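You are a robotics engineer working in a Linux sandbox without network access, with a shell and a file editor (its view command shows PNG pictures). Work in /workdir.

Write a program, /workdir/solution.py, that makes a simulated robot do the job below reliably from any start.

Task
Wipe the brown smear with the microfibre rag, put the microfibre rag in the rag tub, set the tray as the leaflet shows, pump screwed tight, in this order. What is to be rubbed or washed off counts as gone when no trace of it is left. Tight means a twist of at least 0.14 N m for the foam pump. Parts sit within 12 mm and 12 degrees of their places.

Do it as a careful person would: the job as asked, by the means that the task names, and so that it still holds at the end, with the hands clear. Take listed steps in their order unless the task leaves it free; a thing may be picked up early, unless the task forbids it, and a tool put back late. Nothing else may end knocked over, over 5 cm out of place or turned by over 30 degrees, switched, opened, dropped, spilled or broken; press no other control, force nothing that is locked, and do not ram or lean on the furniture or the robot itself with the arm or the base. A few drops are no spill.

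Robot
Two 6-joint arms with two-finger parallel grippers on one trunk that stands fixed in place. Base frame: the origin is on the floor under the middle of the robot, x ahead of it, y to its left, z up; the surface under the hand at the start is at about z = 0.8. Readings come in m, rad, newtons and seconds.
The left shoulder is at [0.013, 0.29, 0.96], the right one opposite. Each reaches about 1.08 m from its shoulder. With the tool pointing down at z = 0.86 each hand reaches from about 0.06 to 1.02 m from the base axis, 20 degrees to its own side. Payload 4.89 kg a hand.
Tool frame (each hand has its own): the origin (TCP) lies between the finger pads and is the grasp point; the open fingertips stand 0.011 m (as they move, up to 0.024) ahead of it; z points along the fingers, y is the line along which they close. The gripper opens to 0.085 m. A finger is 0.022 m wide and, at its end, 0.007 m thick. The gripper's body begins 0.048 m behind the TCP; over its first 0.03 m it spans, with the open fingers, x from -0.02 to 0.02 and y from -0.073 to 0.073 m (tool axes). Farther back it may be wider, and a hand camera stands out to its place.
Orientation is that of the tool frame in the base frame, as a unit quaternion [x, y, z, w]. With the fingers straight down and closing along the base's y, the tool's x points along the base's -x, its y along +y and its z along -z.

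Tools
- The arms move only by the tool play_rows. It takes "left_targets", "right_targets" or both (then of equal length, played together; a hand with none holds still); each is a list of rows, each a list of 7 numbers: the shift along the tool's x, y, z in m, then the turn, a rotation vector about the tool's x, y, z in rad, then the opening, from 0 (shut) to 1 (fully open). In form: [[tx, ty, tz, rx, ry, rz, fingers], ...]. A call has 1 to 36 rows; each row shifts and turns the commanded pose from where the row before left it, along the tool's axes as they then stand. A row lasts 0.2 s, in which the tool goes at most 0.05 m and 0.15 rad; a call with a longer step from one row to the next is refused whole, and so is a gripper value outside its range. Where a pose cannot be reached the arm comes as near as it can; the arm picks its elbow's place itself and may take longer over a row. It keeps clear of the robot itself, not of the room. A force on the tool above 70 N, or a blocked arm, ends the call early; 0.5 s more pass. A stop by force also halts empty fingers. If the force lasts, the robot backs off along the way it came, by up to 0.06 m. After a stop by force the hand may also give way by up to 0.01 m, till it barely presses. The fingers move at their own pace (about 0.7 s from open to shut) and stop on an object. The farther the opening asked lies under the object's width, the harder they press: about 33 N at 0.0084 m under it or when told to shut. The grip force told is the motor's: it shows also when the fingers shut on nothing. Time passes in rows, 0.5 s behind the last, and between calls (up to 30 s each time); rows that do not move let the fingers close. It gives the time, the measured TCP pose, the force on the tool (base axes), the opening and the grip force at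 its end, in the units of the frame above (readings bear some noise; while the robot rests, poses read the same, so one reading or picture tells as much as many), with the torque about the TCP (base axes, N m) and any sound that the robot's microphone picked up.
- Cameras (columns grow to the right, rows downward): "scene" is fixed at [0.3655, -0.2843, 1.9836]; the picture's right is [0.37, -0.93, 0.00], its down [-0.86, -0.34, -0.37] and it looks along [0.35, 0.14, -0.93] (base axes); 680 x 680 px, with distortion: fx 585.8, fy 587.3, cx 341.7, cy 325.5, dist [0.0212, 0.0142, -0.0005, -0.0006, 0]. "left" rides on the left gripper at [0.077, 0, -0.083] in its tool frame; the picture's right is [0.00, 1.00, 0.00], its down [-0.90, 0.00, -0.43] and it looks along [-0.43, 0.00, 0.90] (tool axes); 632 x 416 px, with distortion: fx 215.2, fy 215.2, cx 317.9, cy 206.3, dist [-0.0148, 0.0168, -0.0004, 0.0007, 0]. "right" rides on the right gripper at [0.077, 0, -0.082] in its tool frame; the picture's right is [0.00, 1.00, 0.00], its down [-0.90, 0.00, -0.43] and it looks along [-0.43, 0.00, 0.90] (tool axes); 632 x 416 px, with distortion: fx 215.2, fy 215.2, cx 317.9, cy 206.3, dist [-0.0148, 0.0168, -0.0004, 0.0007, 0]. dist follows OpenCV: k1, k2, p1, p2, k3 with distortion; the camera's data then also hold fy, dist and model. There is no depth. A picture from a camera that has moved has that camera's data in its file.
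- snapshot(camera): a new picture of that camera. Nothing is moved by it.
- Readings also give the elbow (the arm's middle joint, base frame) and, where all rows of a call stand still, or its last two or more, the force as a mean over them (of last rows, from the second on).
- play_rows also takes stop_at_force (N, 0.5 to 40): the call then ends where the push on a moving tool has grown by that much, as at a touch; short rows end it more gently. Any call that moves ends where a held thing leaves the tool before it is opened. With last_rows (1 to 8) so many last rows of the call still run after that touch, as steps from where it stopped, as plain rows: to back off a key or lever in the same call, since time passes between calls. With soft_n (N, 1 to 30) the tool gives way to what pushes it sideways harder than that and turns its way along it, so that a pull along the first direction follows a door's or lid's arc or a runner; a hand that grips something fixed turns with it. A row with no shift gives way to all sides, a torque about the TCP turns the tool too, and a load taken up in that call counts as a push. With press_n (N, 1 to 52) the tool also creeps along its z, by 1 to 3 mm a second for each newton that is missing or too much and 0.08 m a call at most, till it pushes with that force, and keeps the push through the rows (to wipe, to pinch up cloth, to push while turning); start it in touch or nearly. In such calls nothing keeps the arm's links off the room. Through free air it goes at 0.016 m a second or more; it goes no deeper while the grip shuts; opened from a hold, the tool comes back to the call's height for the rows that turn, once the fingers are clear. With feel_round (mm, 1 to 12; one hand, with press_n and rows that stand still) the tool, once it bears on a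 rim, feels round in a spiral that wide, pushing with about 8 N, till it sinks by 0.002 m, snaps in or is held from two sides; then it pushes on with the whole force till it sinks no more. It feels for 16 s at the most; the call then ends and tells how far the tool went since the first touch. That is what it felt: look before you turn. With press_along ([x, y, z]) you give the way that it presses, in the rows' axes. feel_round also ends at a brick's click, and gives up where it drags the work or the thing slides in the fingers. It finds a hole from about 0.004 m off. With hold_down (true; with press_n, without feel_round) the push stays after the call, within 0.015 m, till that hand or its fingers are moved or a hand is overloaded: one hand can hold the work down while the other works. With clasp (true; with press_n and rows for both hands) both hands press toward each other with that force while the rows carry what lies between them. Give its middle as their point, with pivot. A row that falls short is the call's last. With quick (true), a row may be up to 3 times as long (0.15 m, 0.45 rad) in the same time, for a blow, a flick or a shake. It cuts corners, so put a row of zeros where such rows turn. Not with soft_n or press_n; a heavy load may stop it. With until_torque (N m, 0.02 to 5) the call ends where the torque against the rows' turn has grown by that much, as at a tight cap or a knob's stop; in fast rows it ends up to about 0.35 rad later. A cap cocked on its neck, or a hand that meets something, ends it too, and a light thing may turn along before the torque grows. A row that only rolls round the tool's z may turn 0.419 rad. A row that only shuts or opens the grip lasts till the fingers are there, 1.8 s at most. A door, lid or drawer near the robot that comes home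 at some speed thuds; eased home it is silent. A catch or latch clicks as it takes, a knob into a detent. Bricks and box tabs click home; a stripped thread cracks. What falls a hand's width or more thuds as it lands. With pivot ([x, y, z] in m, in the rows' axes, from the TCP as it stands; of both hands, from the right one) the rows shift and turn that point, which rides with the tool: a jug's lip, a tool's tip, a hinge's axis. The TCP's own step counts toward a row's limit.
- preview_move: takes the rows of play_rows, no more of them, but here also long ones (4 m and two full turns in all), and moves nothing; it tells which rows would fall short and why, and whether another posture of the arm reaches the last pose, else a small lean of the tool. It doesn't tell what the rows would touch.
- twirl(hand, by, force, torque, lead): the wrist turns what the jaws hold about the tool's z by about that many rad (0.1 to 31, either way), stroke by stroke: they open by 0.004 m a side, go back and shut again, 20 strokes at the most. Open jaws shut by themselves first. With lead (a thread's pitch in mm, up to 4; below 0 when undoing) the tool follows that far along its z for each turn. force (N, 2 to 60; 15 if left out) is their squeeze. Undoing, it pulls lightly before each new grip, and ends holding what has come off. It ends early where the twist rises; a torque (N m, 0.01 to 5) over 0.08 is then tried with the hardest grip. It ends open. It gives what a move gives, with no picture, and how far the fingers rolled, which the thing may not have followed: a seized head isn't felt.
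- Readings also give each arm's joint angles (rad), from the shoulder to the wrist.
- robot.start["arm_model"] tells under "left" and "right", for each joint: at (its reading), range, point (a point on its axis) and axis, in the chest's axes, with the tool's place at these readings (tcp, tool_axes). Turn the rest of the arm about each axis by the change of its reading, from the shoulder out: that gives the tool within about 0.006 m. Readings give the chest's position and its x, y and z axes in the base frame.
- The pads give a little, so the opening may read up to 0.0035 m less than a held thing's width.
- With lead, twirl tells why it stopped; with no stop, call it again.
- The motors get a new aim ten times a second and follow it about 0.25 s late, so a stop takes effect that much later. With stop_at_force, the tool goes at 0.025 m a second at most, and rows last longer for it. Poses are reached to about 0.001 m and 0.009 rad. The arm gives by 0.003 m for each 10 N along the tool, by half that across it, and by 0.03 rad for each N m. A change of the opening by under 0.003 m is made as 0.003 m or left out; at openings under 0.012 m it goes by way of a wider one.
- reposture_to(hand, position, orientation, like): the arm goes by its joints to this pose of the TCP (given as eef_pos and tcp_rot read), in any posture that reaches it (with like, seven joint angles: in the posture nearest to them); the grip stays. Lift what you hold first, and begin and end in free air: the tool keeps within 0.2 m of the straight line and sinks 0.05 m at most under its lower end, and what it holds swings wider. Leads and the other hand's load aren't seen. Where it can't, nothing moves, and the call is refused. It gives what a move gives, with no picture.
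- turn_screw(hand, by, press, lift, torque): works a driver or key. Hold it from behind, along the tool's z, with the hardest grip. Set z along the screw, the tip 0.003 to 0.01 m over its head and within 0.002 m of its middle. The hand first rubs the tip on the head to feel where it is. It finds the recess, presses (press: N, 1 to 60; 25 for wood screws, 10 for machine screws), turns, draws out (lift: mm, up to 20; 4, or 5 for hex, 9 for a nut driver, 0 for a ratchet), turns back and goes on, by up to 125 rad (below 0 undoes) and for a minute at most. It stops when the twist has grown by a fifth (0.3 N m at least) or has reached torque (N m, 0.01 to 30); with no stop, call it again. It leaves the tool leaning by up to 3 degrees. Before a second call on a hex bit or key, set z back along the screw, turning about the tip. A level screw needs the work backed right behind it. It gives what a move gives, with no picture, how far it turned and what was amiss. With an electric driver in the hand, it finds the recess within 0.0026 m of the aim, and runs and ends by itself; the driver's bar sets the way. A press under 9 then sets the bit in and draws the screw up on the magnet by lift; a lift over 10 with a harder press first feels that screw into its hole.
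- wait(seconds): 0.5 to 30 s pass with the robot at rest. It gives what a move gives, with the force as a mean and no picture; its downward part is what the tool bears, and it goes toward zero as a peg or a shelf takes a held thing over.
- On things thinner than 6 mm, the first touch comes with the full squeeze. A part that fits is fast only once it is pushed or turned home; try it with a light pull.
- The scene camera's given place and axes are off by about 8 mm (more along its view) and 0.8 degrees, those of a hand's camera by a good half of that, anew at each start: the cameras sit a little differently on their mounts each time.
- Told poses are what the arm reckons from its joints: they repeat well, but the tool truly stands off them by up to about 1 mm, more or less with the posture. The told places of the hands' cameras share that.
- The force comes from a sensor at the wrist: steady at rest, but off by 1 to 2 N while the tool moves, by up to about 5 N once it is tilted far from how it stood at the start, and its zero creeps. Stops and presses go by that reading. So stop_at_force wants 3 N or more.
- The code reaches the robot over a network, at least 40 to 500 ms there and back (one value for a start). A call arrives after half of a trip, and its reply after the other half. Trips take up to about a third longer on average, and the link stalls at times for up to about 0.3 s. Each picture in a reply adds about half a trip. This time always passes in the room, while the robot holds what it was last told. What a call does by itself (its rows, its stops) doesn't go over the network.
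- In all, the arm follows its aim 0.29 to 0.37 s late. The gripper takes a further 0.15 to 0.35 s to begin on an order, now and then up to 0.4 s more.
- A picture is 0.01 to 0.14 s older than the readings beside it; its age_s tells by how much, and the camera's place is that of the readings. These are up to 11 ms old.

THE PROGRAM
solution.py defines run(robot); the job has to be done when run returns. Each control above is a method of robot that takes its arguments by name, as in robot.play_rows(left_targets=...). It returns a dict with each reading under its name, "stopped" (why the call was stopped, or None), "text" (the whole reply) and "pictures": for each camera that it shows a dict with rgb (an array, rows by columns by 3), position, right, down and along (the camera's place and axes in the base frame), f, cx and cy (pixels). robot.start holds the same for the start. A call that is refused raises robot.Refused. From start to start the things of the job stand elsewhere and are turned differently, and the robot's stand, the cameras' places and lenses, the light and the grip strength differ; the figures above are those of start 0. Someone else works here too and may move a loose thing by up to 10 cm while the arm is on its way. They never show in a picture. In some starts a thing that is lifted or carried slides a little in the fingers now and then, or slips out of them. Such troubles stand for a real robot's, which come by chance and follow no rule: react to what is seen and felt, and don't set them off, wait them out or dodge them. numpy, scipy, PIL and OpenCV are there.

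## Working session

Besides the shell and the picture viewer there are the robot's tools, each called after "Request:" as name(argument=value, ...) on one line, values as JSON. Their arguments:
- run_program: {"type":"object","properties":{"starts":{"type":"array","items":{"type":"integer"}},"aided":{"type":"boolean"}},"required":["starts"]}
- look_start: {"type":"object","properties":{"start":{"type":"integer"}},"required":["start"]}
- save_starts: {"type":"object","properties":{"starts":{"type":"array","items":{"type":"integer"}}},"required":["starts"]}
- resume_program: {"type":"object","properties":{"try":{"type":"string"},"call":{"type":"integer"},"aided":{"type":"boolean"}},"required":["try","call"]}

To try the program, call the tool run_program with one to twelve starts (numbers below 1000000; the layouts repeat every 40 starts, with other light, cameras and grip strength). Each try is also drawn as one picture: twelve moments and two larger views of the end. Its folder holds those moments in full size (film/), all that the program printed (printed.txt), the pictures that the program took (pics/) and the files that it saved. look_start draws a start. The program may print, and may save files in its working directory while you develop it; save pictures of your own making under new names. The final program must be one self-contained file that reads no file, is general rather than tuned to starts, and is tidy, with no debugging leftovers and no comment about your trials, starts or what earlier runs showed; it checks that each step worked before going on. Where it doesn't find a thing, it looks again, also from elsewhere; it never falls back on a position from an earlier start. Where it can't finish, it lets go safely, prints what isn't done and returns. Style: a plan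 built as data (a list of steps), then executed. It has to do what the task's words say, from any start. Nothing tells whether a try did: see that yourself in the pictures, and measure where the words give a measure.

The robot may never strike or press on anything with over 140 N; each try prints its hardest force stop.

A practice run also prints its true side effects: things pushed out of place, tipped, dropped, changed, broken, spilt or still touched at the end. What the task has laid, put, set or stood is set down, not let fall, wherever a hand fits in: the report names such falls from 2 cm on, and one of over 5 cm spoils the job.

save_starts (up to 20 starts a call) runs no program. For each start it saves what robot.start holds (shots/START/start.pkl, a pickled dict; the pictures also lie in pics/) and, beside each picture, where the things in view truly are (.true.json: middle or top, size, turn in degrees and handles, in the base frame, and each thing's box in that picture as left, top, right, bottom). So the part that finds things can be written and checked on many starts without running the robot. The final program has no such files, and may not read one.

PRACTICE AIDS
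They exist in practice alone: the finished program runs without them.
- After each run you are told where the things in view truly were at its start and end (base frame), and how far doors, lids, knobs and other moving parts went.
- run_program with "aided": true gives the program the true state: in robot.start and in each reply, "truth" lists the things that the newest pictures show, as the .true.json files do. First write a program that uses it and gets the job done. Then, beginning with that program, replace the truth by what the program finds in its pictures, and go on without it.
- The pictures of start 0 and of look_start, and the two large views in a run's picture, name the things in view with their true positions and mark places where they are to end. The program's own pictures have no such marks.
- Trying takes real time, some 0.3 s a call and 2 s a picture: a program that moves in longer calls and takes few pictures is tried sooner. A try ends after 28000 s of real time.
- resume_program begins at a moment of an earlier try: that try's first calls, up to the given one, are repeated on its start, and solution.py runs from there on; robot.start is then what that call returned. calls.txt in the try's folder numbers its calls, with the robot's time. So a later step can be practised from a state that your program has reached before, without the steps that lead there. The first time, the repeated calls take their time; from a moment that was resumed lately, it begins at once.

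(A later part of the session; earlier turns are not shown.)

View /workdir/v/a.png

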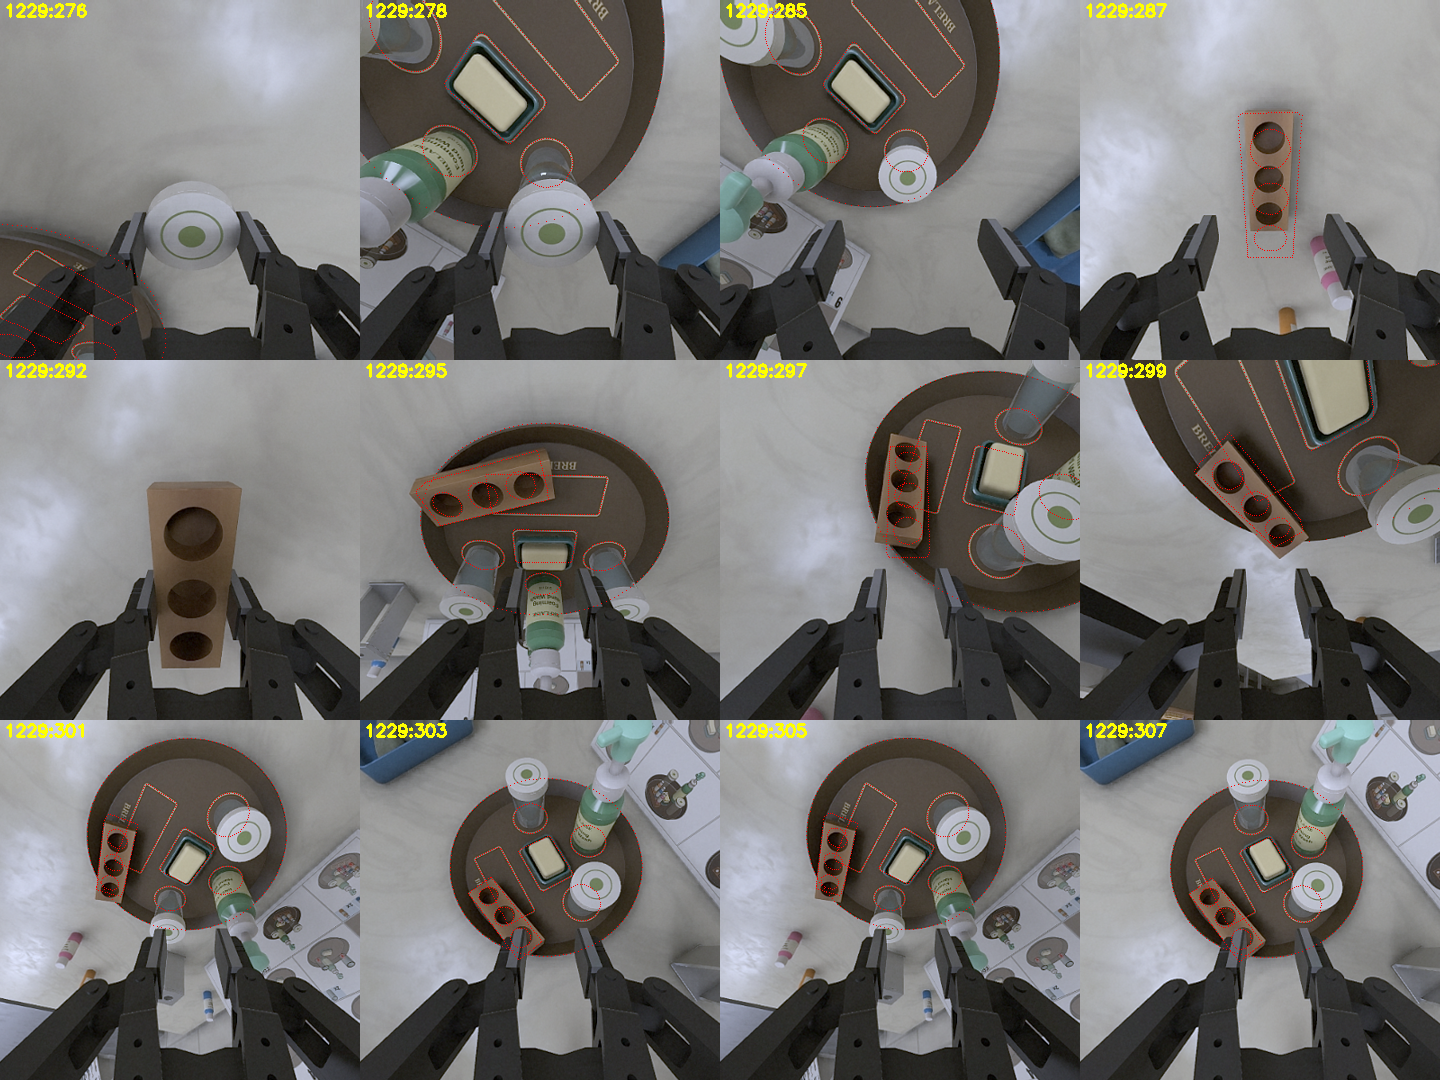

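```bash
cd /workdir && wc -l src/* && cat src/f_scene.py
```

```text
    92 src/a_geometry.py
   194 src/b_models.py
   155 src/c_views.py
   292 src/d_fitting.py
   144 src/e_arms.py
   303 src/f_scene.py
   331 src/g_planning.py
   266 src/h_skills.py
   445 src/i_job.py
  2222 total


# ------------------------------------------------------------------ the scene

FAR, RAG_SWEEP = 0.04, 0.08
DOUBTFUL, CONVINCING, SMEAR_FITS = 0.0, 0.3, 0.45
HEAD = 0.152 * UP
SLIDING, WIDE_REACHES = freedom([0.008, 0.008, 0], [0, 0, 0.18]), (10, 7, 5, 3, 2, 2)
GRID_STEP = 0.003
GRID = np.stack([*np.meshgrid(np.arange(0.15, 1.4, GRID_STEP), np.arange(-1.05, 0.85, GRID_STEP), indexing="ij")], -1)


class Thing:
    """A thing of the job: where it is believed to be, and what is known of its label.

    It is `lost` when a picture has shown that it is no longer there.
    """

    def __init__(self, name, kind):
        self.name, self.kind, self.model = name, kind, MODELS[kind]
        self.pose, self.lost = None, True
        self.riders = []
        self.reaches = WIDE_REACHES if self.model.reach > 0.1 else (5, 3, 2, 2)
        self.votes = np.zeros(len(ROUND))

    def __str__(self):
        return "the " + self.name

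    @property
    def middle(self):
        return self.model.middle(self.pose)

    @property
    def upright(self):
        return lean(self.pose) < 0.35

    @property
    def rests(self):
        """The ways in which it may be set down: upright if it is, or else in any way that it can lie."""
        return self.model.rests[1:] if self.kind == "pump" else self.model.rests[:1 if self.upright else None]

    def move_to(self, where):
        """Believe the thing, with all that rides on it, to have been moved to a new pose."""
        for rider in self.riders:
            rider.move_to(where @ inverse(self.pose) @ rider.pose)
        self.pose, self.lost = where, False

    def play(self, views=1):
        """The motions by which the believed pose may be wrong.

        Things slide and turn where they rest. A cover may sit cocked on its glass.
        The pump may lie anyhow, but that takes two views to tell.
        """
        if self.kind == "cover" and self.pose[2, 3] > COUNTER + 0.04:
            return freedom(0.003, [0.15, 0.15, 0])
        if self.kind == "pump" and views > 1:
            return freedom(0.004, [0.1, 0.1, 0], self.pose[:3, :3])
        turns = self.model.symmetry > 1 or self.model.reach > 0.1 or not self.upright
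        return freedom([0.004, 0.004, 0], [0, 0, turns * min(0.15, 0.006 / self.model.reach)])

    def find_front(self, evidence):
        """Add what the views show of the label or nozzle to what was seen before, and turn the pose to it."""
        if not self.model.label and self.kind != "pump":
            return
        for entry in evidence:
            votes = (label_votes if self.model.label else nozzle_votes)(entry, self.pose)
            self.votes = self.votes + votes * (0.2 / norm(entry.view.eye - self.middle)) ** 2
        turn = front_of(self.votes)[0] - np.pi
        self.pose, self.votes = self.pose @ spin("z", turn), np.roll(self.votes, -round(turn / ROUND[1]))


class Scene:
    """All that is known of the counter and the things on it."""

    def __init__(self, kinds):
        self.things = {name: Thing(name, kind) for name, kind in kinds.items()}
        self.low, self.high = np.array([0.2, -1.0]), np.array([1.2, 0.8])
        self.smear = np.zeros((0, 2))

    def __getitem__(self, name):
        return self.things[name]

    def known(self, but=()):
        return [thing for thing in self.things.values() if thing.pose is not None and thing not in but]

    def on_counter(self, points, inset=0.0):
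        x, y, low, high = points[..., 0], points[..., 1], self.low + inset, self.high - inset
        return (x > low[0]) & (x < high[0]) & (y > low[1]) & (y < high[1])

    def solids(self, but=()):
        return [(part, thing.pose) for thing in self.known(but) for part in thing.model.solids]

    def gaps(self, centres, radii, but=()):
        """For each set of balls, how far it stays from the counter, the walls and each thing."""
        found = [centres[..., 2] - COUNTER, self.high[0] - centres[..., 0], self.high[1] - centres[..., 1]]
        found = [(gap - radii).min(-1) for gap in found]
        for thing in self.known(but):
            gap = np.broadcast_to(radii + FAR, centres.shape[:-1]).copy()
            near = norm(centres - thing.middle) < thing.model.reach + gap
            local = apply(inverse(thing.pose), centres[near])
            gap[near] = np.min([part.distance(local) for part in thing.model.solids], axis=0)
            found.append((gap - radii).min(-1))
        return np.stack(found, -1).clip(max=FAR)

    def plan_view(self, views, picture, level=COUNTER, but=None):
        """The mean over the views of `picture(view)` at the grid's points, where it is seen."""
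        points = np.concatenate([GRID, np.full(GRID.shape[:2] + (1,), level)], -1)
        screens = [] if but is None else self.solids(but)
        total, weight = 0.0, 1e-3
        for view in views:
            pixels = view.project(points)
            seen = sampled((~(view.unseen | covered(view, screens, 3))).astype(np.float32), pixels) > 0.99
            seen = seen / norm(points - view.eye) ** 3
            total, weight = total + seen * sampled(picture(view), pixels), weight + seen
        return total / weight, weight > 0.1

    def patch_of(self, views, paints, level, but):
        """The grid's points in the largest patch that has these paints."""
        chance = self.plan_view(views, lambda view: view.chance(paints), level, but)[0]
        inside = (chance > 0.4) & self.on_counter(GRID, 0.02)
        inside = cv2.morphologyEx(inside.astype(np.uint8), cv2.MORPH_OPEN, np.ones((3, 3)))
        count, patches = cv2.connectedComponents(cv2.dilate(inside, np.ones((5, 5))))
        sizes = np.bincount(patches[inside > 0], minlength=count + 1)
        return GRID[(patches == sizes.argmax()) & (inside > 0)]

    def locate_smear(self, views):
        """Lay the smear's outline where the counter is darker within it than round it. Gives how well it fits."""
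        dark, seen = self.plan_view(views, lambda view: view.shade.clip(0, 0.4) * view.chance(GROUND), but=())
        corners = (SMEAR_OUTLINE[:, ::-1] / GRID_STEP + 40.5).astype(np.int32)
        shape = cv2.fillConvexPoly(np.zeros((81, 81), np.float32), corners, 1)
        rim = cv2.dilate(shape, np.ones((13, 13))) - shape
        darker = (dark / 0.2 - 1) * (seen & self.on_counter(GRID, 0.04))
        fit = cv2.filter2D(darker, -1, shape / shape.sum() - rim / rim.sum())
        centre = GRID.reshape(-1, 2)[fit.argmax()]
        if fit.max() > SMEAR_FITS:
            self.smear = centre + (np.argwhere(shape) - 40) * GRID_STEP
        return fit.max()

    def traces(self, view):
        """The points on and round the smear's place that look darker than the counter next to them."""
        shade = view.shade.clip(0)
        spots = cv2.morphologyEx(shade, cv2.MORPH_TOPHAT, np.ones((35, 35))) > 0.11
        spots &= ~(view.unseen | covered(view, self.solids(), 5))
        spots = cv2.morphologyEx(spots.astype(np.uint8), cv2.MORPH_OPEN, np.ones((2, 3)))
        points = view.on_level(view.camera.pixels[spots > 0], COUNTER)[:, :2]
        return points[cdist(points, self.smear[::3]).min(1) < 0.008]

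    def measure_counter(self, views):
        """Find the counter's four edges; walls stand at the far one and the left one."""
        rises = np.zeros((2,) + GRID.shape[:2])
        for view in views:
            light, seen = self.plan_view([view], lambda view: view.light)
            seen = cv2.erode(seen.astype(np.uint8), np.ones((5, 5)))
            rises += seen * np.clip(np.gradient(blurred(light, 1.0)), -0.04, 0.04)
        for axis, places, splits in ((0, GRID[:, 0, 0], (0.5, 1.0)), (1, GRID[0, :, 1], (-0.6, 0.45))):
            rise = rises[axis].sum(1 - axis)
            self.low[axis] = places[np.argmax(rise * (places < splits[0]))]
            self.high[axis] = places[np.argmin(rise * (places > splits[1]))]

    def agreement(self, thing, view):
        """How well a view from near and above bears out the believed pose, and how much of the thing it would show."""
        pixel, sight = view.project(thing.middle), view.eye - thing.middle
        if norm(sight) > min(0.5, 2 * sight[2]) or np.any((pixel < 0) | (pixel > view.camera.shape[::-1])):
            return 0.0, 0.0
        return np.ravel(scores(self.evidence(thing, [view], thing.pose), thing.pose[None]))

    def review(self, view, but=()):
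        """Check the things of the job against a new view, and follow those that were moved."""
        for thing in self.known([*but, self["stand"], self["leaflet"]]):
            score, sight = self.agreement(thing, view)
            if sight > 0.6 and (thing.lost or score < DOUBTFUL
                                and backing(self.evidence(thing, [view], thing.pose), thing.pose) < UNBACKED):
                self.track(thing, view)

    def locate(self, thing, views, within=np.inf, tumbled=False):
        """Search the views for a thing, also where it was, and say whether it is found."""
        where, score = self.search(thing, views, within, tumbled)
        hinted = bool(score > CONVINCING / 2)
        starts = [where] * hinted + [thing.pose] * (thing.pose is not None)
        if starts:
            thing.move_to(starts[0])
            evidence = self.evidence(thing, views, thing.pose)
            where, backed = best_fit(evidence, starts, thing.play(len(views)), thing.reaches)
            found = score > CONVINCING or backed > (UNBACKED if hinted else WELL_BACKED)
            thing.move_to(where if found else starts[-1])
            thing.lost, thing.votes = not found, np.zeros(len(ROUND))
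            thing.find_front(evidence)
        return not thing.lost

    def rivals(self, thing):
        """The things that may hide a thing or take up its place. The pump may lie across flat ones."""
        return [rival for rival in self.known([thing, self["tray"]])
                if not rival.lost and (thing.kind != "pump" or rival.middle[2] > COUNTER + 0.02)]

    def evidence(self, thing, views, where=None):
        """The views' evidence of a thing, less what other things would hide of it in a pose, or else anywhere."""
        def hides(part, place, eye):
            return where is None or (norm((place @ part.middle)[:3, 3] - eye) < norm(thing.model.middle(where) - eye)
                                     and apply(place, part.corners)[:, 2].max() > thing.model.middle(where)[2])

        parts = [(part, rival.pose) for rival in self.rivals(thing) for part in rival.model.solids]
        found = []
        for view in views:
            masked = covered(view, [entry for entry in parts if hides(*entry, view.eye)])
            if thing.kind in ("pump", "bottle"):
                masked &= view.chance([thing.model.key]) < 0.5
            if where is None:
                masked |= ~self.on_counter(view.on_level(view.camera.pixels, COUNTER))
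            found.append(Evidence(view, thing.model, masked, 0.3 * (where is None)))
        return found

    def plausible(self, thing, poses):
        """Whether the thing would be on the counter in these poses, and not inside another."""
        middles = thing.model.middle(poses)
        if thing.name == "leaflet":
            return self.on_counter(middles) & (poses[:, 0, 0] > 0.85) & (poses[:, 0, 3] > self["tray"].middle[0])
        harmless = self.known(self.rivals(thing))
        return self.on_counter(middles) & (self.gaps(middles[:, None], 0.005, harmless).min(-1) > 0)

    def search(self, thing, views, within=np.inf, tumbled=False):
        """Look for a thing in the views, within a distance of where it was. Gives its pose and score."""
        model, evidence = thing.model, self.evidence(thing, views)
        tumbled |= thing.name == "pump"

        def allowed(poses):
            near = thing.pose is None or norm((model.middle(poses) - thing.middle)[:, :2]) < within
            return self.plausible(thing, poses) & near

        rests = model.rests if tumbled else model.rests[:1]
        poses = np.concatenate([proposals(entry, rests, COUNTER, 3000 // len(views)) for entry in evidence])
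        poses = poses[allowed(poses)]
        if not len(poses):
            return None, -1.0
        size = 0.004 + 0.08 * model.reach
        where = climb(evidence, poses[::1 + len(poses) // 800], freedom([size, size, 0], [0, 0, 0.3]), allowed)
        tray = self["tray"]
        if thing is not tray and norm((model.middle(where) - tray.middle)[:2]) < 0.14:
            where = shift(z=TRAY_FLOOR) @ where
        if thing.name == "stand":
            where = best_fit(evidence, where @ spin("z", ROUND[:90:9]), SLIDING, WIDE_REACHES)[0]
        if thing.name in ("stand", "leaflet"):
            shakes = 0.6 * RANDOM.normal(size=(int(200 * model.reach), 6)) @ freedom([size, size, 0], [0, 0, 0.17]).T
            where = best_fit(evidence, [where, *nudged(where, shakes, model.centre)], SLIDING, WIDE_REACHES)[0]
        elif thing is tray:
            where = marks_aligned(views, where)
        elif thing.name != "pump" and lean(where) > 0.35:
            turned = nudged(where, [0, 0, 0, 0, 0, np.pi], model.centre)
            starts = [start @ shift(z=0.012 * k) for k in (0, -1, 1, -2, 2) for start in (where, turned)]
            where = best_fit(self.evidence(thing, views, where), starts, SLIDING, WIDE_REACHES)[0]
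        elif thing.name == "pump" and len(views) > 1:
            head = where[:3, :3] @ HEAD + where[:3, 3]
            heads = head + np.multiply.outer(np.linspace(-0.03, 0.1, 14), views[-1].eye - head)[:, None]
            turns = Rotation.random(150, rng=RANDOM).as_rotvec()
            poses = np.concatenate([[where], (pose(heads, turns) @ pose(-HEAD)).reshape(-1, 4, 4)])
            where = climb(evidence, poses, freedom(0.005, 0.2), lambda p: model.lowest(p) > COUNTER - 0.004, 9)
        return where, scores(evidence, where[None])[0][0]

    def track(self, thing, view, glimpse=0.0):
        """Follow a thing that should be about where it was, and say whether it is still known.

        A view that would show less of it than the share `glimpse` is not enough to give it up.
        """
        evidence, start = self.evidence(thing, [view], thing.pose), thing.pose
        sight = scores(evidence, start[None])[1][0]
        if sight < 0.15 or (thing.lost and thing.kind == "pump"):
            return not thing.lost

        def starts():
            yield start
            yield climb(evidence, start[None].repeat(6, 0), 2 * thing.play())
            where, score = self.search(thing, [view], within=0.14)
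            if score > CONVINCING:
                yield where

        where, backed = best_fit(evidence, starts(), thing.play(), thing.reaches, 0.2 * (not thing.lost))
        moved = norm(thing.model.middle(where) - thing.middle)
        if backed < (WELL_BACKED if thing.lost or moved > 0.012 else UNBACKED):
            thing.lost = thing.lost or sight > glimpse
            return not thing.lost
        if moved > 0.012:
            print(f"{thing} is {moved:.3f} m from where it was")
            thing.move_to(where)
            thing.votes = np.zeros(len(ROUND))
        thing.pose, thing.lost = where, moved > 0.012 and thing.kind == "pump"
        thing.find_front(evidence)
        return not thing.lost

    def track_in_hand(self, thing, views):
        """Measure how a held thing sits. It is only taken to have slid or turned where that fits clearly better.

        The first view is that of the hand which holds it.
        """
        evidence, tool, reaches = [Evidence(view, thing.model) for view in views], views[0].tool, (6, 4, 3, 2)
        where, backed = best_fit(evidence, [thing.pose], freedom([0.0015, 0.0015, 0], 0), reaches)
        slides = RANDOM.normal(size=(24, 6)) @ freedom([0.006, 0, 0.006], [0, 0.15, 0], tool[:3, :3]).T
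        slides *= np.linspace(0, 1.5, len(slides))[:, None]
        starts = nudged(thing.pose, slides, apply(inverse(thing.pose), tool[None, :3, 3])[0])
        askew = 0.005 if len(views) == 1 else 0.02
        play = freedom([0.002, 0.0006, 0.002], [askew, 0.03, askew], tool[:3, :3])
        slid, better = best_fit(evidence, starts, play, reaches, 0.2)
        if max(backed, better) > UNBACKED:
            thing.move_to(slid if better > backed + 0.07 * (thing.kind != "pump") else where)
            thing.find_front(evidence)
```

```bash
cd /workdir && cat src/g_planning.py
```

```text
# ------------------------------------------------------------------ planning

STAND_OFF, LIFT, FINGER_ROOM = 0.085, 0.04, 0.0045
ANY_SIDE = np.radians(np.arange(0, 360, 15))
ENDS, SIDES = np.radians([0, 180]), np.radians([90, 270])
NO_LOAD = np.zeros((0, 4))
PARKED = {"left": shift(0.33, 0.25, 1.12) @ DOWN, "right": shift(0.36, -0.42, 1.12) @ DOWN}
PARKED_BALLS = {hand: Posture(hand, tool).balls(FULL_OPENING) for hand, tool in PARKED.items()}
# A cover is hooked over one side of the rim at a slant, drawn against it and levelled: its poses over its seat.
HOOKING = np.array([shift(0.027 + aside, 0, height) @ spin("y", slant) @ shift(-0.027) for aside, height, slant in (
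    (.007, .021, .26), (.007, .01, .26), (-.002, .007, .26), (-.002, .0045, .26), (-.001, .0045, 0))])
COLLAR_GRIP, COLLAR_WIDTH, COLLAR_OPENING = shift(z=0.124) @ DOWN, 0.0366, 0.052


class Setback(Exception):
    """Something went wrong that another try may mend."""


class NoWay(Setback):
    """A hand has no free way to where it should go, and has not moved."""


class Grasps:
    """The ways to grip a kind of thing, as tool poses in its frame.

    Each grip gives its width, the turns about z that it allows, the height of the fingers'
    lowest corner, how far they reach past the thing's axis, and a cost.
    """

    def __init__(self, kind, squeeze, *grips):
        self.squeeze, found = squeeze, []
        for width, turns, low, bite, cost in grips:
            turn, tilt = (a.ravel() for a in np.meshgrid(turns, np.radians(np.arange(-110, 111, 10))))
            height = low + bite * np.abs(np.cos(tilt)) + 0.011 * np.abs(np.sin(tilt))
            poses = shift(z=height) @ spin("z", turn) @ spin("y", tilt) @ DOWN @ shift(z=bite - fingertip(width))
            balls = apply(poses[:, None] @ shift(z=-np.linspace(0, 0.06, 7)), hand_balls(width + 2 * FINGER_ROOM))
            gaps = np.min([part.distance(balls.reshape(-1, 3)) for part in MODELS[kind].solids], axis=0)
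            poses = poses[(gaps.reshape(balls.shape[:-1]) - BALL_RADII[:balls.shape[2]]).min((1, 2)) > 0.002]
            found.append((poses, np.full(len(poses), width), np.full(len(poses), cost)))
        self.poses, self.widths, self.costs = (np.concatenate(column) for column in zip(*found))


GRASPS = {
    "bottle": Grasps("bottle", .012, (.054, ANY_SIDE, .064, .01, 0), (.054, ANY_SIDE, .04, .012, .1)),
    "pump": Grasps("pump", .012, (COLLAR_WIDTH, ANY_SIDE, .09, .009, 0), (COLLAR_WIDTH, ANY_SIDE, .093, .005, .8),
                   (.025, ANY_SIDE, .127, .006, 2.5), (.0314, ANY_SIDE, .143, .006, 3),
                   (.0044, ANY_SIDE, .042, .004, 4)),
    "dish": Grasps("dish", .007, (.055, SIDES, .0035, .004, 0), (.078, ENDS, .0035, .004, .2)),
    "soap": Grasps("soap", .007, (.0376, SIDES, .0135, .003, 0), (.0596, ENDS, .0135, .003, .1)),
    "glass": Grasps("glass", .005, (.05, ANY_SIDE, .05, .012, 0)),
    "cover": Grasps("cover", .004, (.058, ANY_SIDE, .0035, .004, 0)),
    "block": Grasps("block", .009, (.042, SIDES, .005, .006, 0)),
    **dict.fromkeys(("orange", "blue", "pink"), Grasps(
        "pink", .009, (.027, ANY_SIDE, .042, .012, 0), (.027, ANY_SIDE, .04, .005, .3)))}
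STEADYING = Grasps("bottle", .012, *((.054, ANY_SIDE, low, .007, 0) for low in (.034, .041, .058)))

Transfer = namedtuple("Transfer", "cost hand grasp width goal")
NO_TRANSFER = Transfer(np.inf, None, None, None, None)


class Goal:
    """Where a thing is to go: any of some poses on a support or on the counter, `sink` deep within it."""

    def __init__(self, places, support=None, sink=0.0):
        self.places, self.support, self.sink, self.rise = places, support, sink, sink + 0.025

    @property
    def poses(self):
        return self.places if self.support is None else self.support.pose @ self.places

    def met_by(self, thing):
        misses = np.array([thing.model.error(thing.pose, where) for where in self.poses])
        angle = {"pump": 0.22, "bottle": 0.09}.get(thing.kind, 0.135)
        return not thing.lost and (misses < [0.007, angle]).all(1).any()


def gazing(target, yaw, pitch, distance):
    """Tool poses whose camera sees a point, clear of the fingers, along `yaw` and `pitch` from straight down."""
    eyes = pose(target) @ spin("z", yaw) @ spin("y", -pitch) @ shift(z=distance) @ DOWN
    return eyes @ spin("y", 0.22) @ shift(-0.077, 0, 0.083)


def strain(hand, *tools):
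    """The cost of how near to its limits the arm comes in the given batches of poses."""
    ease = np.min([Posture(hand, batch).ease for batch in np.broadcast_arrays(*tools)], axis=0)
    return np.where(ease > 0, 1.5 * (1 - ease) ** 2, np.inf)


def station_strain(hand, tools, rise):
    """The cost of gripping or letting go in these poses, of standing off from them and of rising."""
    slant = lean(tools @ DOWN)
    return (strain(hand, tools, tools @ shift(z=-STAND_OFF), shift(z=rise) @ tools)
            + np.where(slant < 1.45, 0.6 * slant * (1 + slant), np.inf) + 0.4 * (-tools[..., 2, 0]).clip(0))


def crowding(gaps, room=0.015):
    """The cost of gaps to obstacles (the last axis) that are less than `room`."""
    return np.where(gaps.min(-1) > 0.001, np.sum((1 - gaps / room).clip(0) ** 2, -1), np.inf)


def apart(balls, others):
    """How far each set of one arm's balls stays from all the given sets of the other's."""
    big = BALL_RADII > 0.02
    gaps = cdist(balls[..., big, :].reshape(-1, 3), others[..., big, :].reshape(-1, 3))
    gaps = (gaps - np.resize(BALL_RADII[big], gaps.shape[1])).min(1)
    return (gaps.reshape(balls[..., big, 0].shape) - BALL_RADII[big]).min(-1)


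class Planner:
    """Chooses grasps, resting places, viewpoints and ways that keep clear of the scene."""

    def __init__(self, scene, arms):
        self.scene, self.arms = scene, arms

    def gaps(self, hand, tools, width, but=()):
        """How far the arm would stay from the counter, the walls, each thing and, last, the other arm when parked."""
        balls = Posture(hand, tools).balls(width)
        return np.concatenate([self.scene.gaps(balls, 1.1 * BALL_RADII - 0.0007, but),
                               (apart(balls, PARKED_BALLS[other(hand)])[..., None] / 3 - 0.008).clip(max=FAR)], -1)

    def detour(self, hand, tools):
        """The cost of getting from where the hand is to these poses."""
        here = self.arms.tool(hand)
        return (0.15 * np.abs(Posture(hand, tools).roll - Posture(hand, here).roll)
                + norm(tools[..., :3, 3] - here[:3, 3]))

    def station_crowding(self, hand, tools, widths, rise, but, support=None):
        """The cost of what the hand comes near to at a grasp. It may come close to what the thing rests on."""
        rooms = [0.004, 0.015, 0.015, *(0.004 if thing in (support, self.scene["tray"]) else 0.015
                                        for thing in self.scene.known(but)), 0.015]
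        opened = tools[:, None] @ shift(z=-np.array([0, 0.02, 0.05, STAND_OFF]))
        shut = shift(z=[0, rise / 2, rise]) @ tools[:, None]
        widths = np.minimum(widths[:, None] + np.repeat([2 * FINGER_ROOM, 0], [4, 3]), FULL_OPENING)
        return 2 * crowding(self.gaps(hand, np.concatenate([opened, shut], 1), widths, but).min(1), np.array(rooms))

    def transfer(self, thing, start, goal):
        """The cheapest way to take a thing from a pose to a goal in a single grasp."""
        grasps, goals, best = GRASPS[thing.kind], goal.poses, NO_TRANSFER
        for hand in HANDS:
            picks = start @ grasps.poses
            first = grasps.costs + station_strain(hand, picks, LIFT) + 0.3 * self.detour(hand, picks)
            usable = np.flatnonzero(first < best.cost)
            places = goals[:, None] @ grasps.poses[usable]
            costs = first[usable] + station_strain(hand, places, goal.rise)
            costs += 0.05 * np.abs(Posture(hand, places).roll - Posture(hand, picks[usable]).roll)
            live = costs.min(0) < best.cost
            if not live.any():
                continue
            tried = usable[live]
            costs[:, live] += self.station_crowding(hand, picks[tried], grasps.widths[tried], LIFT, [thing])
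            order = np.argsort(costs.ravel())
            for chunk in np.split(order, range(150, 1501, 150))[:-1]:
                place, k = np.unravel_index(chunk[costs.ravel()[chunk] < best.cost], costs.shape)
                if len(k):
                    widths = grasps.widths[usable[k]]
                    totals = costs[place, k] + self.station_crowding(
                        hand, places[place, k], widths, goal.rise, [thing, *thing.riders], goal.support)
                    n = totals.argmin()
                    if totals[n] < best.cost:
                        best = Transfer(totals[n], hand, grasps.poses[usable[k[n]]], widths[n], goal)
        return best

    def placement(self, hand, thing, goal):
        """Which of a goal's poses the held thing is best brought to. The pump is held out to the other hand."""
        tools = shift(z=0.003) @ goal.poses @ inverse(thing.pose) @ self.arms.tool(hand)
        widths = np.full(len(tools), self.arms.width(hand))
        costs = (station_strain(hand, tools, goal.rise) + self.detour(hand, tools)
                 + self.station_crowding(hand, tools, widths, goal.rise, [thing, *thing.riders], goal.support))
        if thing.kind == "pump" and goal.support:
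            costs += 2 * (0.3 + SIDE[hand] * tools[:, 1, 2]).clip(0)
        if np.isinf(costs.min()) and (goal.support or len(costs) > 1):
            raise Setback(f"{thing} cannot be set down there as it is held")
        return costs.argmin()

    def way_out(self, hand, thing):
        """The shift that draws a lifted thing out from under what overhangs it. Mostly none is needed."""
        shares = np.linspace(0, 1, 13)[:, None]
        if self.scene.gaps(apply(pose(0.06 * shares * UP) @ thing.pose, thing.model.shell), 0.0, [thing]).min() > 0.002:
            return np.eye(4)
        draws = np.multiply.outer([0, 0.06, 0.09, 0.12], SPOKES[::2]).reshape(-1, 1, 3)
        moves = pose(np.concatenate([draws * shares, draws + 0.06 * shares * UP], 1))
        tools = moves @ self.arms.tool(hand)
        gaps = np.concatenate([self.scene.gaps(apply(moves @ thing.pose, thing.model.shell), 0.0, [thing]),
                               self.gaps(hand, tools, self.arms.width(hand), [thing])], -1)
        costs = np.sum((1 - gaps / 0.012).clip(0) ** 4, (1, 2)) + strain(hand, tools).max(1) + norm(draws[:, 0])
        return pose(draws[costs.argmin(), 0])

    def hooking(self, hand, cover, glass, seat):
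        """The tool's poses for hooking the held cover over a glass, best on the side away from the camera."""
        sides = spin("z", ANY_SIDE[::2])[:, None]
        tools = seat @ sides @ HOOKING @ inverse(sides) @ inverse(cover.pose) @ self.arms.tool(hand)
        costs = (strain(hand, tools).max(1) + np.sum((seat @ sides)[:, 0, :3, 0] * tools[:, -1, :3, 0], -1)
                 + crowding(self.gaps(hand, tools, self.arms.width(hand), [cover, glass]).min(1)))
        return tools[costs.argmin()]

    def free_spots(self, thing, towards, count):
        """Roomy points of the counter near a given one, well away from the smear and from each other."""
        spots = GRID[::8, ::8].reshape(-1, 2)
        spots = spots[self.scene.on_counter(spots, thing.model.reach + 0.03) & (spots[:, 0] > 0.4)]
        size = thing.model.reach if thing.kind in ("pump", "block") or not thing.upright else 0.03
        room = self.scene.gaps(np.c_[spots, np.full(len(spots), COUNTER + 0.02)][:, None], size + 0.04, [thing])
        costs = norm(spots - towards[:2]) + 0.5 * crowding(room[:, 1:] + 0.025, 0.06).clip(max=20)
        costs += 9.0 * (cdist(spots, self.scene.smear[::10]) < RAG_SWEEP + size + 0.01).any(1)
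        for _ in range(count):
            spot = spots[costs.argmin()]
            costs += norm(spots - spot) < 0.12
            yield spot

    def resting_poses(self, model, rests, spot, turns):
        """Poses of a thing on a spot of the counter, in each of some ways to rest, turned all round."""
        poses = (spin("z", np.linspace(0, 2 * np.pi, turns, endpoint=False))[:, None] @ rests).reshape(-1, 4, 4)
        return model.grounded(pose(np.r_[spot, 0] - model.middle(poses)) @ poses, COUNTER)

    def relay(self, thing, goal):
        """The cheapest transfer to a resting place from which the goal can be reached, costed with that."""
        best = NO_TRANSFER
        for spot in self.free_spots(thing, (thing.middle + 2 * goal.poses[0, :3, 3]) / 3 * [0.7, 1, 1], 2):
            for rest in self.resting_poses(thing.model, thing.rests, spot, 8 if thing.model.symmetry else 1):
                first = self.transfer(thing, thing.pose, Goal(rest[None]))
                if first.cost < best.cost:
                    cost = first.cost + self.transfer(thing, rest, goal).cost
                    best = first._replace(cost=cost) if cost < best.cost else best
        return best

    def opening(self, hand, tool, width):
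        """The opening with which the fingers best keep clear of a thing and its neighbours."""
        widths = np.minimum(width + 2 * np.linspace(0.013, FINGER_ROOM, 5), FULL_OPENING)
        tools = np.broadcast_to(tool @ shift(z=-np.array([0, 0.02, 0.05])), (5, 3, 4, 4))
        return widths[np.argmin(np.sum((1 - self.gaps(hand, tools, widths[:, None]).min(1) / 0.012).clip(0) ** 2, -1))]

    def stance(self, hand, points, width, yaws=ANY_SIDE):
        """The cost and the orientation, leaning as little as may be, that best bring the tool to all the points."""
        yaw, tilt, side = (a.ravel() for a in np.meshgrid(yaws, np.radians([0, 8, 16, 24, 32]), ANY_SIDE[::3]))
        turns = pose(turn=tilt[:, None] * SPOKES[(side / ROUND[1]).round().astype(int)]) @ spin("z", yaw) @ DOWN
        tools = pose(points) @ turns[:, None]
        costs = (strain(hand, tools, shift(z=0.16) @ tools).max(1) + 4 * tilt ** 2 + 12 * turns[:, 2, 1] ** 2
                 + crowding(self.gaps(hand, tools, width)[..., 1:].min(1), 0.03) + self.detour(hand, tools[:, 0]))
        return costs.min(), turns[costs.argmin()]

    def steadying(self, bottle):
        """The cost, the hand and the tool pose that best steady a bottle while the other hand screws the pump on."""
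        def profile(balls):
            return np.stack([norm(balls[..., :2] - bottle[:2, 3]), balls[..., 2]], -1).reshape(-1, 2)

        but, options = [self.scene["bottle"], self.scene["pump"]], []
        above = bottle @ shift(z=0.017) @ spin("z", ANY_SIDE[::2]) @ COLLAR_GRIP
        swept = apply(shift(z=[0, 0.015, 0.03, 0.05]) @ above[0], hand_balls(COLLAR_OPENING))
        radii = BALL_RADII[:swept.shape[1]]
        for hand in HANDS:
            driver, tools = other(hand), bottle @ STEADYING.poses
            costs = (station_strain(hand, tools, 0.0) + strain(driver, above, shift(z=STAND_OFF - 0.01) @ above).min()
                     + crowding(self.gaps(driver, above, COLLAR_OPENING, but).min(0))
                     + self.station_crowding(hand, tools, STEADYING.widths, 0.0, but))
            balls = Posture(hand, tools).balls(0.054)
            between_arms = apart(balls, Posture(driver, above).balls(COLLAR_OPENING))
            between_hands = (cdist(profile(balls), profile(swept)) - np.tile(radii, len(swept))).min(1)
            between_hands = (between_hands.reshape(len(tools), -1) - BALL_RADII).min(1)
            costs += 3 * crowding(np.c_[between_arms - 0.02, 3 * between_hands + 0.012], 0.05)
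            options.append((costs.min(), hand, tools[costs.argmin()]))
        return min(options, key=lambda option: option[0])

    def viewpoint(self, hands, target, sides, pitch, distance, but=()):
        """A hand and a tool pose whose camera sees a point from about one of the given sides and this pitch."""
        side, slope, far, flip = (a.ravel() for a in np.meshgrid(
            ANY_SIDE, pitch + np.array([-0.17, 0, 0.17]), distance + np.array([0, 0.06, 0.12]), ENDS))
        tools = gazing(target, side + np.pi - flip, slope * np.cos(flip), far)
        eyes = apply(tools, np.array([[0.077, 0, -0.083]]))
        sight = target + (eyes - target) * np.linspace(0.05, 0.6, 12)[:, None]
        costs = (np.abs(wrap(side[:, None] - sides)).min(1) ** 2 + 4 * (slope - pitch) ** 2 + 4 * (far - distance)
                 + 2.0 * (self.scene.gaps(sight, 0.004, but)[:, 3:].min(-1) < 0))
        options = []
        for hand in hands:
            totals = (costs + strain(hand, tools) + self.detour(hand, tools)
                      + crowding(self.gaps(hand, tools, FULL_OPENING) - 0.012, 0.025))
            if len(hands) == 1:
                between_arms = apart(Posture(hand, tools).balls(FULL_OPENING), self.arms.balls(other(hand)))
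                totals += crowding(between_arms[:, None] - 0.05, 0.05)
            options.append((totals.min(), hand, tools[totals.argmin()]))
        cost, hand, tool = min(options, key=lambda option: option[0])
        if np.isinf(cost):
            raise NoWay("no camera can be brought there")
        return hand, tool

    def ways(self, hand, start, end, count):
        """Random ways that rise, cross in a bow (some drawn in toward the robot) while the tool turns, and sink."""
        low = min(start[2, 3], end[2, 3])
        height = low + np.where(np.arange(count) < 16, 0.02 * np.arange(count), RANDOM.uniform(0, 0.3, count))
        wild = np.arange(count)[:, None] >= 16
        share = np.linspace(0, 1, 25)
        places = start[:3, 3] + share[:, None] * (end - start)[:3, 3] + np.zeros((count, 1, 3))
        bows = wild * (RANDOM.normal(size=(count, 2)) * 0.09 - RANDOM.random((count, 1)) ** 3 * [0.25, 0])
        places[..., :2] += (4 * share * (1 - share))[:, None] * bows[:, None]
        places[..., 2] = height[:, None].clip(start[2, 3]) * (1 - share) + height[:, None].clip(end[2, 3]) * share
        *_, z, w = Rotation.from_matrix((end @ inverse(start))[:3, :3]).as_quat()
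        unrolled = Posture(hand, start).roll - Posture(hand, end).roll
        yaw = unrolled + wrap(2 * np.arctan2(z, w) - unrolled)
        tilt = turn_of(inverse(start) @ spin("z", -yaw) @ end)
        pauses = wild * RANDOM.random((2, count, 1)) * np.array([0.4, 0.75])[:, None, None]
        yawed, tilted = ((share - pauses * RANDOM.random(pauses.shape)) / (1 - pauses)).clip(0, 1)
        crossing = spin("z", yawed * yaw) @ start @ pose(turn=tilted[..., None] * tilt)
        crossing[..., :3, 3] = places
        legs = np.linspace(0, 1, 4, endpoint=False)[:, None, None]
        return np.concatenate([start + legs * (crossing[:, :1] - start), crossing,
                               end + legs[::-1] * (crossing[:, -1:] - end)], 1)

    def route(self, hand, end, load=NO_LOAD, but=()):
        """Poses, one row apart, that take the tool and its load (balls in its frame) clear of all to a pose."""
        start, width = self.arms.tool(hand), max(self.arms.opening[hand], min(self.arms.width(hand), FULL_OPENING))
        radii = np.r_[BALL_RADII, load[:, 3]]
        for count in (50, 200, 200, 200):
            ways = self.ways(hand, start, end, count)
            posture = Posture(hand, ways)
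            balls = posture.balls(width)
            gaps = np.concatenate([self.scene.gaps(np.concatenate([balls, apply(ways, load[:, :3])], -2), radii, but),
                                   apart(balls, self.arms.balls(other(hand)))[..., None] / 2 - 0.012], -1)
            least = np.minimum(gaps[:, :1], gaps[:, -1:]).clip(max=0.012) - 0.003
            free = ((gaps > least).all((1, 2)) & (posture.ease > posture.ease[0, 0].clip(max=0) - 0.1).all(1)
                    & (np.abs(np.diff(posture.roll)) < 1.5).all(1))
            lengths = norm(np.diff(ways[..., :3, 3], axis=1)) + 0.1 * np.abs(np.diff(posture.roll))
            heights = ways[:, 1:, 2, 3] - COUNTER
            burden = (1 + 60 * np.sum((1 - gaps[:, 1:] / 0.033).clip(0) ** 2, -1) + (1 - posture.ease[:, 1:]) ** 2
                      + (20 * (heights - heights.min()) if len(load) else 40 * (0.14 - heights).clip(0)))
            costs = np.where(free, np.sum(lengths * burden, 1), np.inf)
            if free.any():
                way = ways[costs.argmin()]
                legs = (way[:5], 0.022), (way[4:-4], ROW_SHIFT), (way[-5:], 0.022)
                return np.concatenate([way[:1], *(paced(leg, pace)[1:] for leg, pace in legs
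                                                  if not np.allclose(leg[0], leg[-1], atol=1e-4))])
        raise NoWay(f"no free way for the {hand} hand")
```

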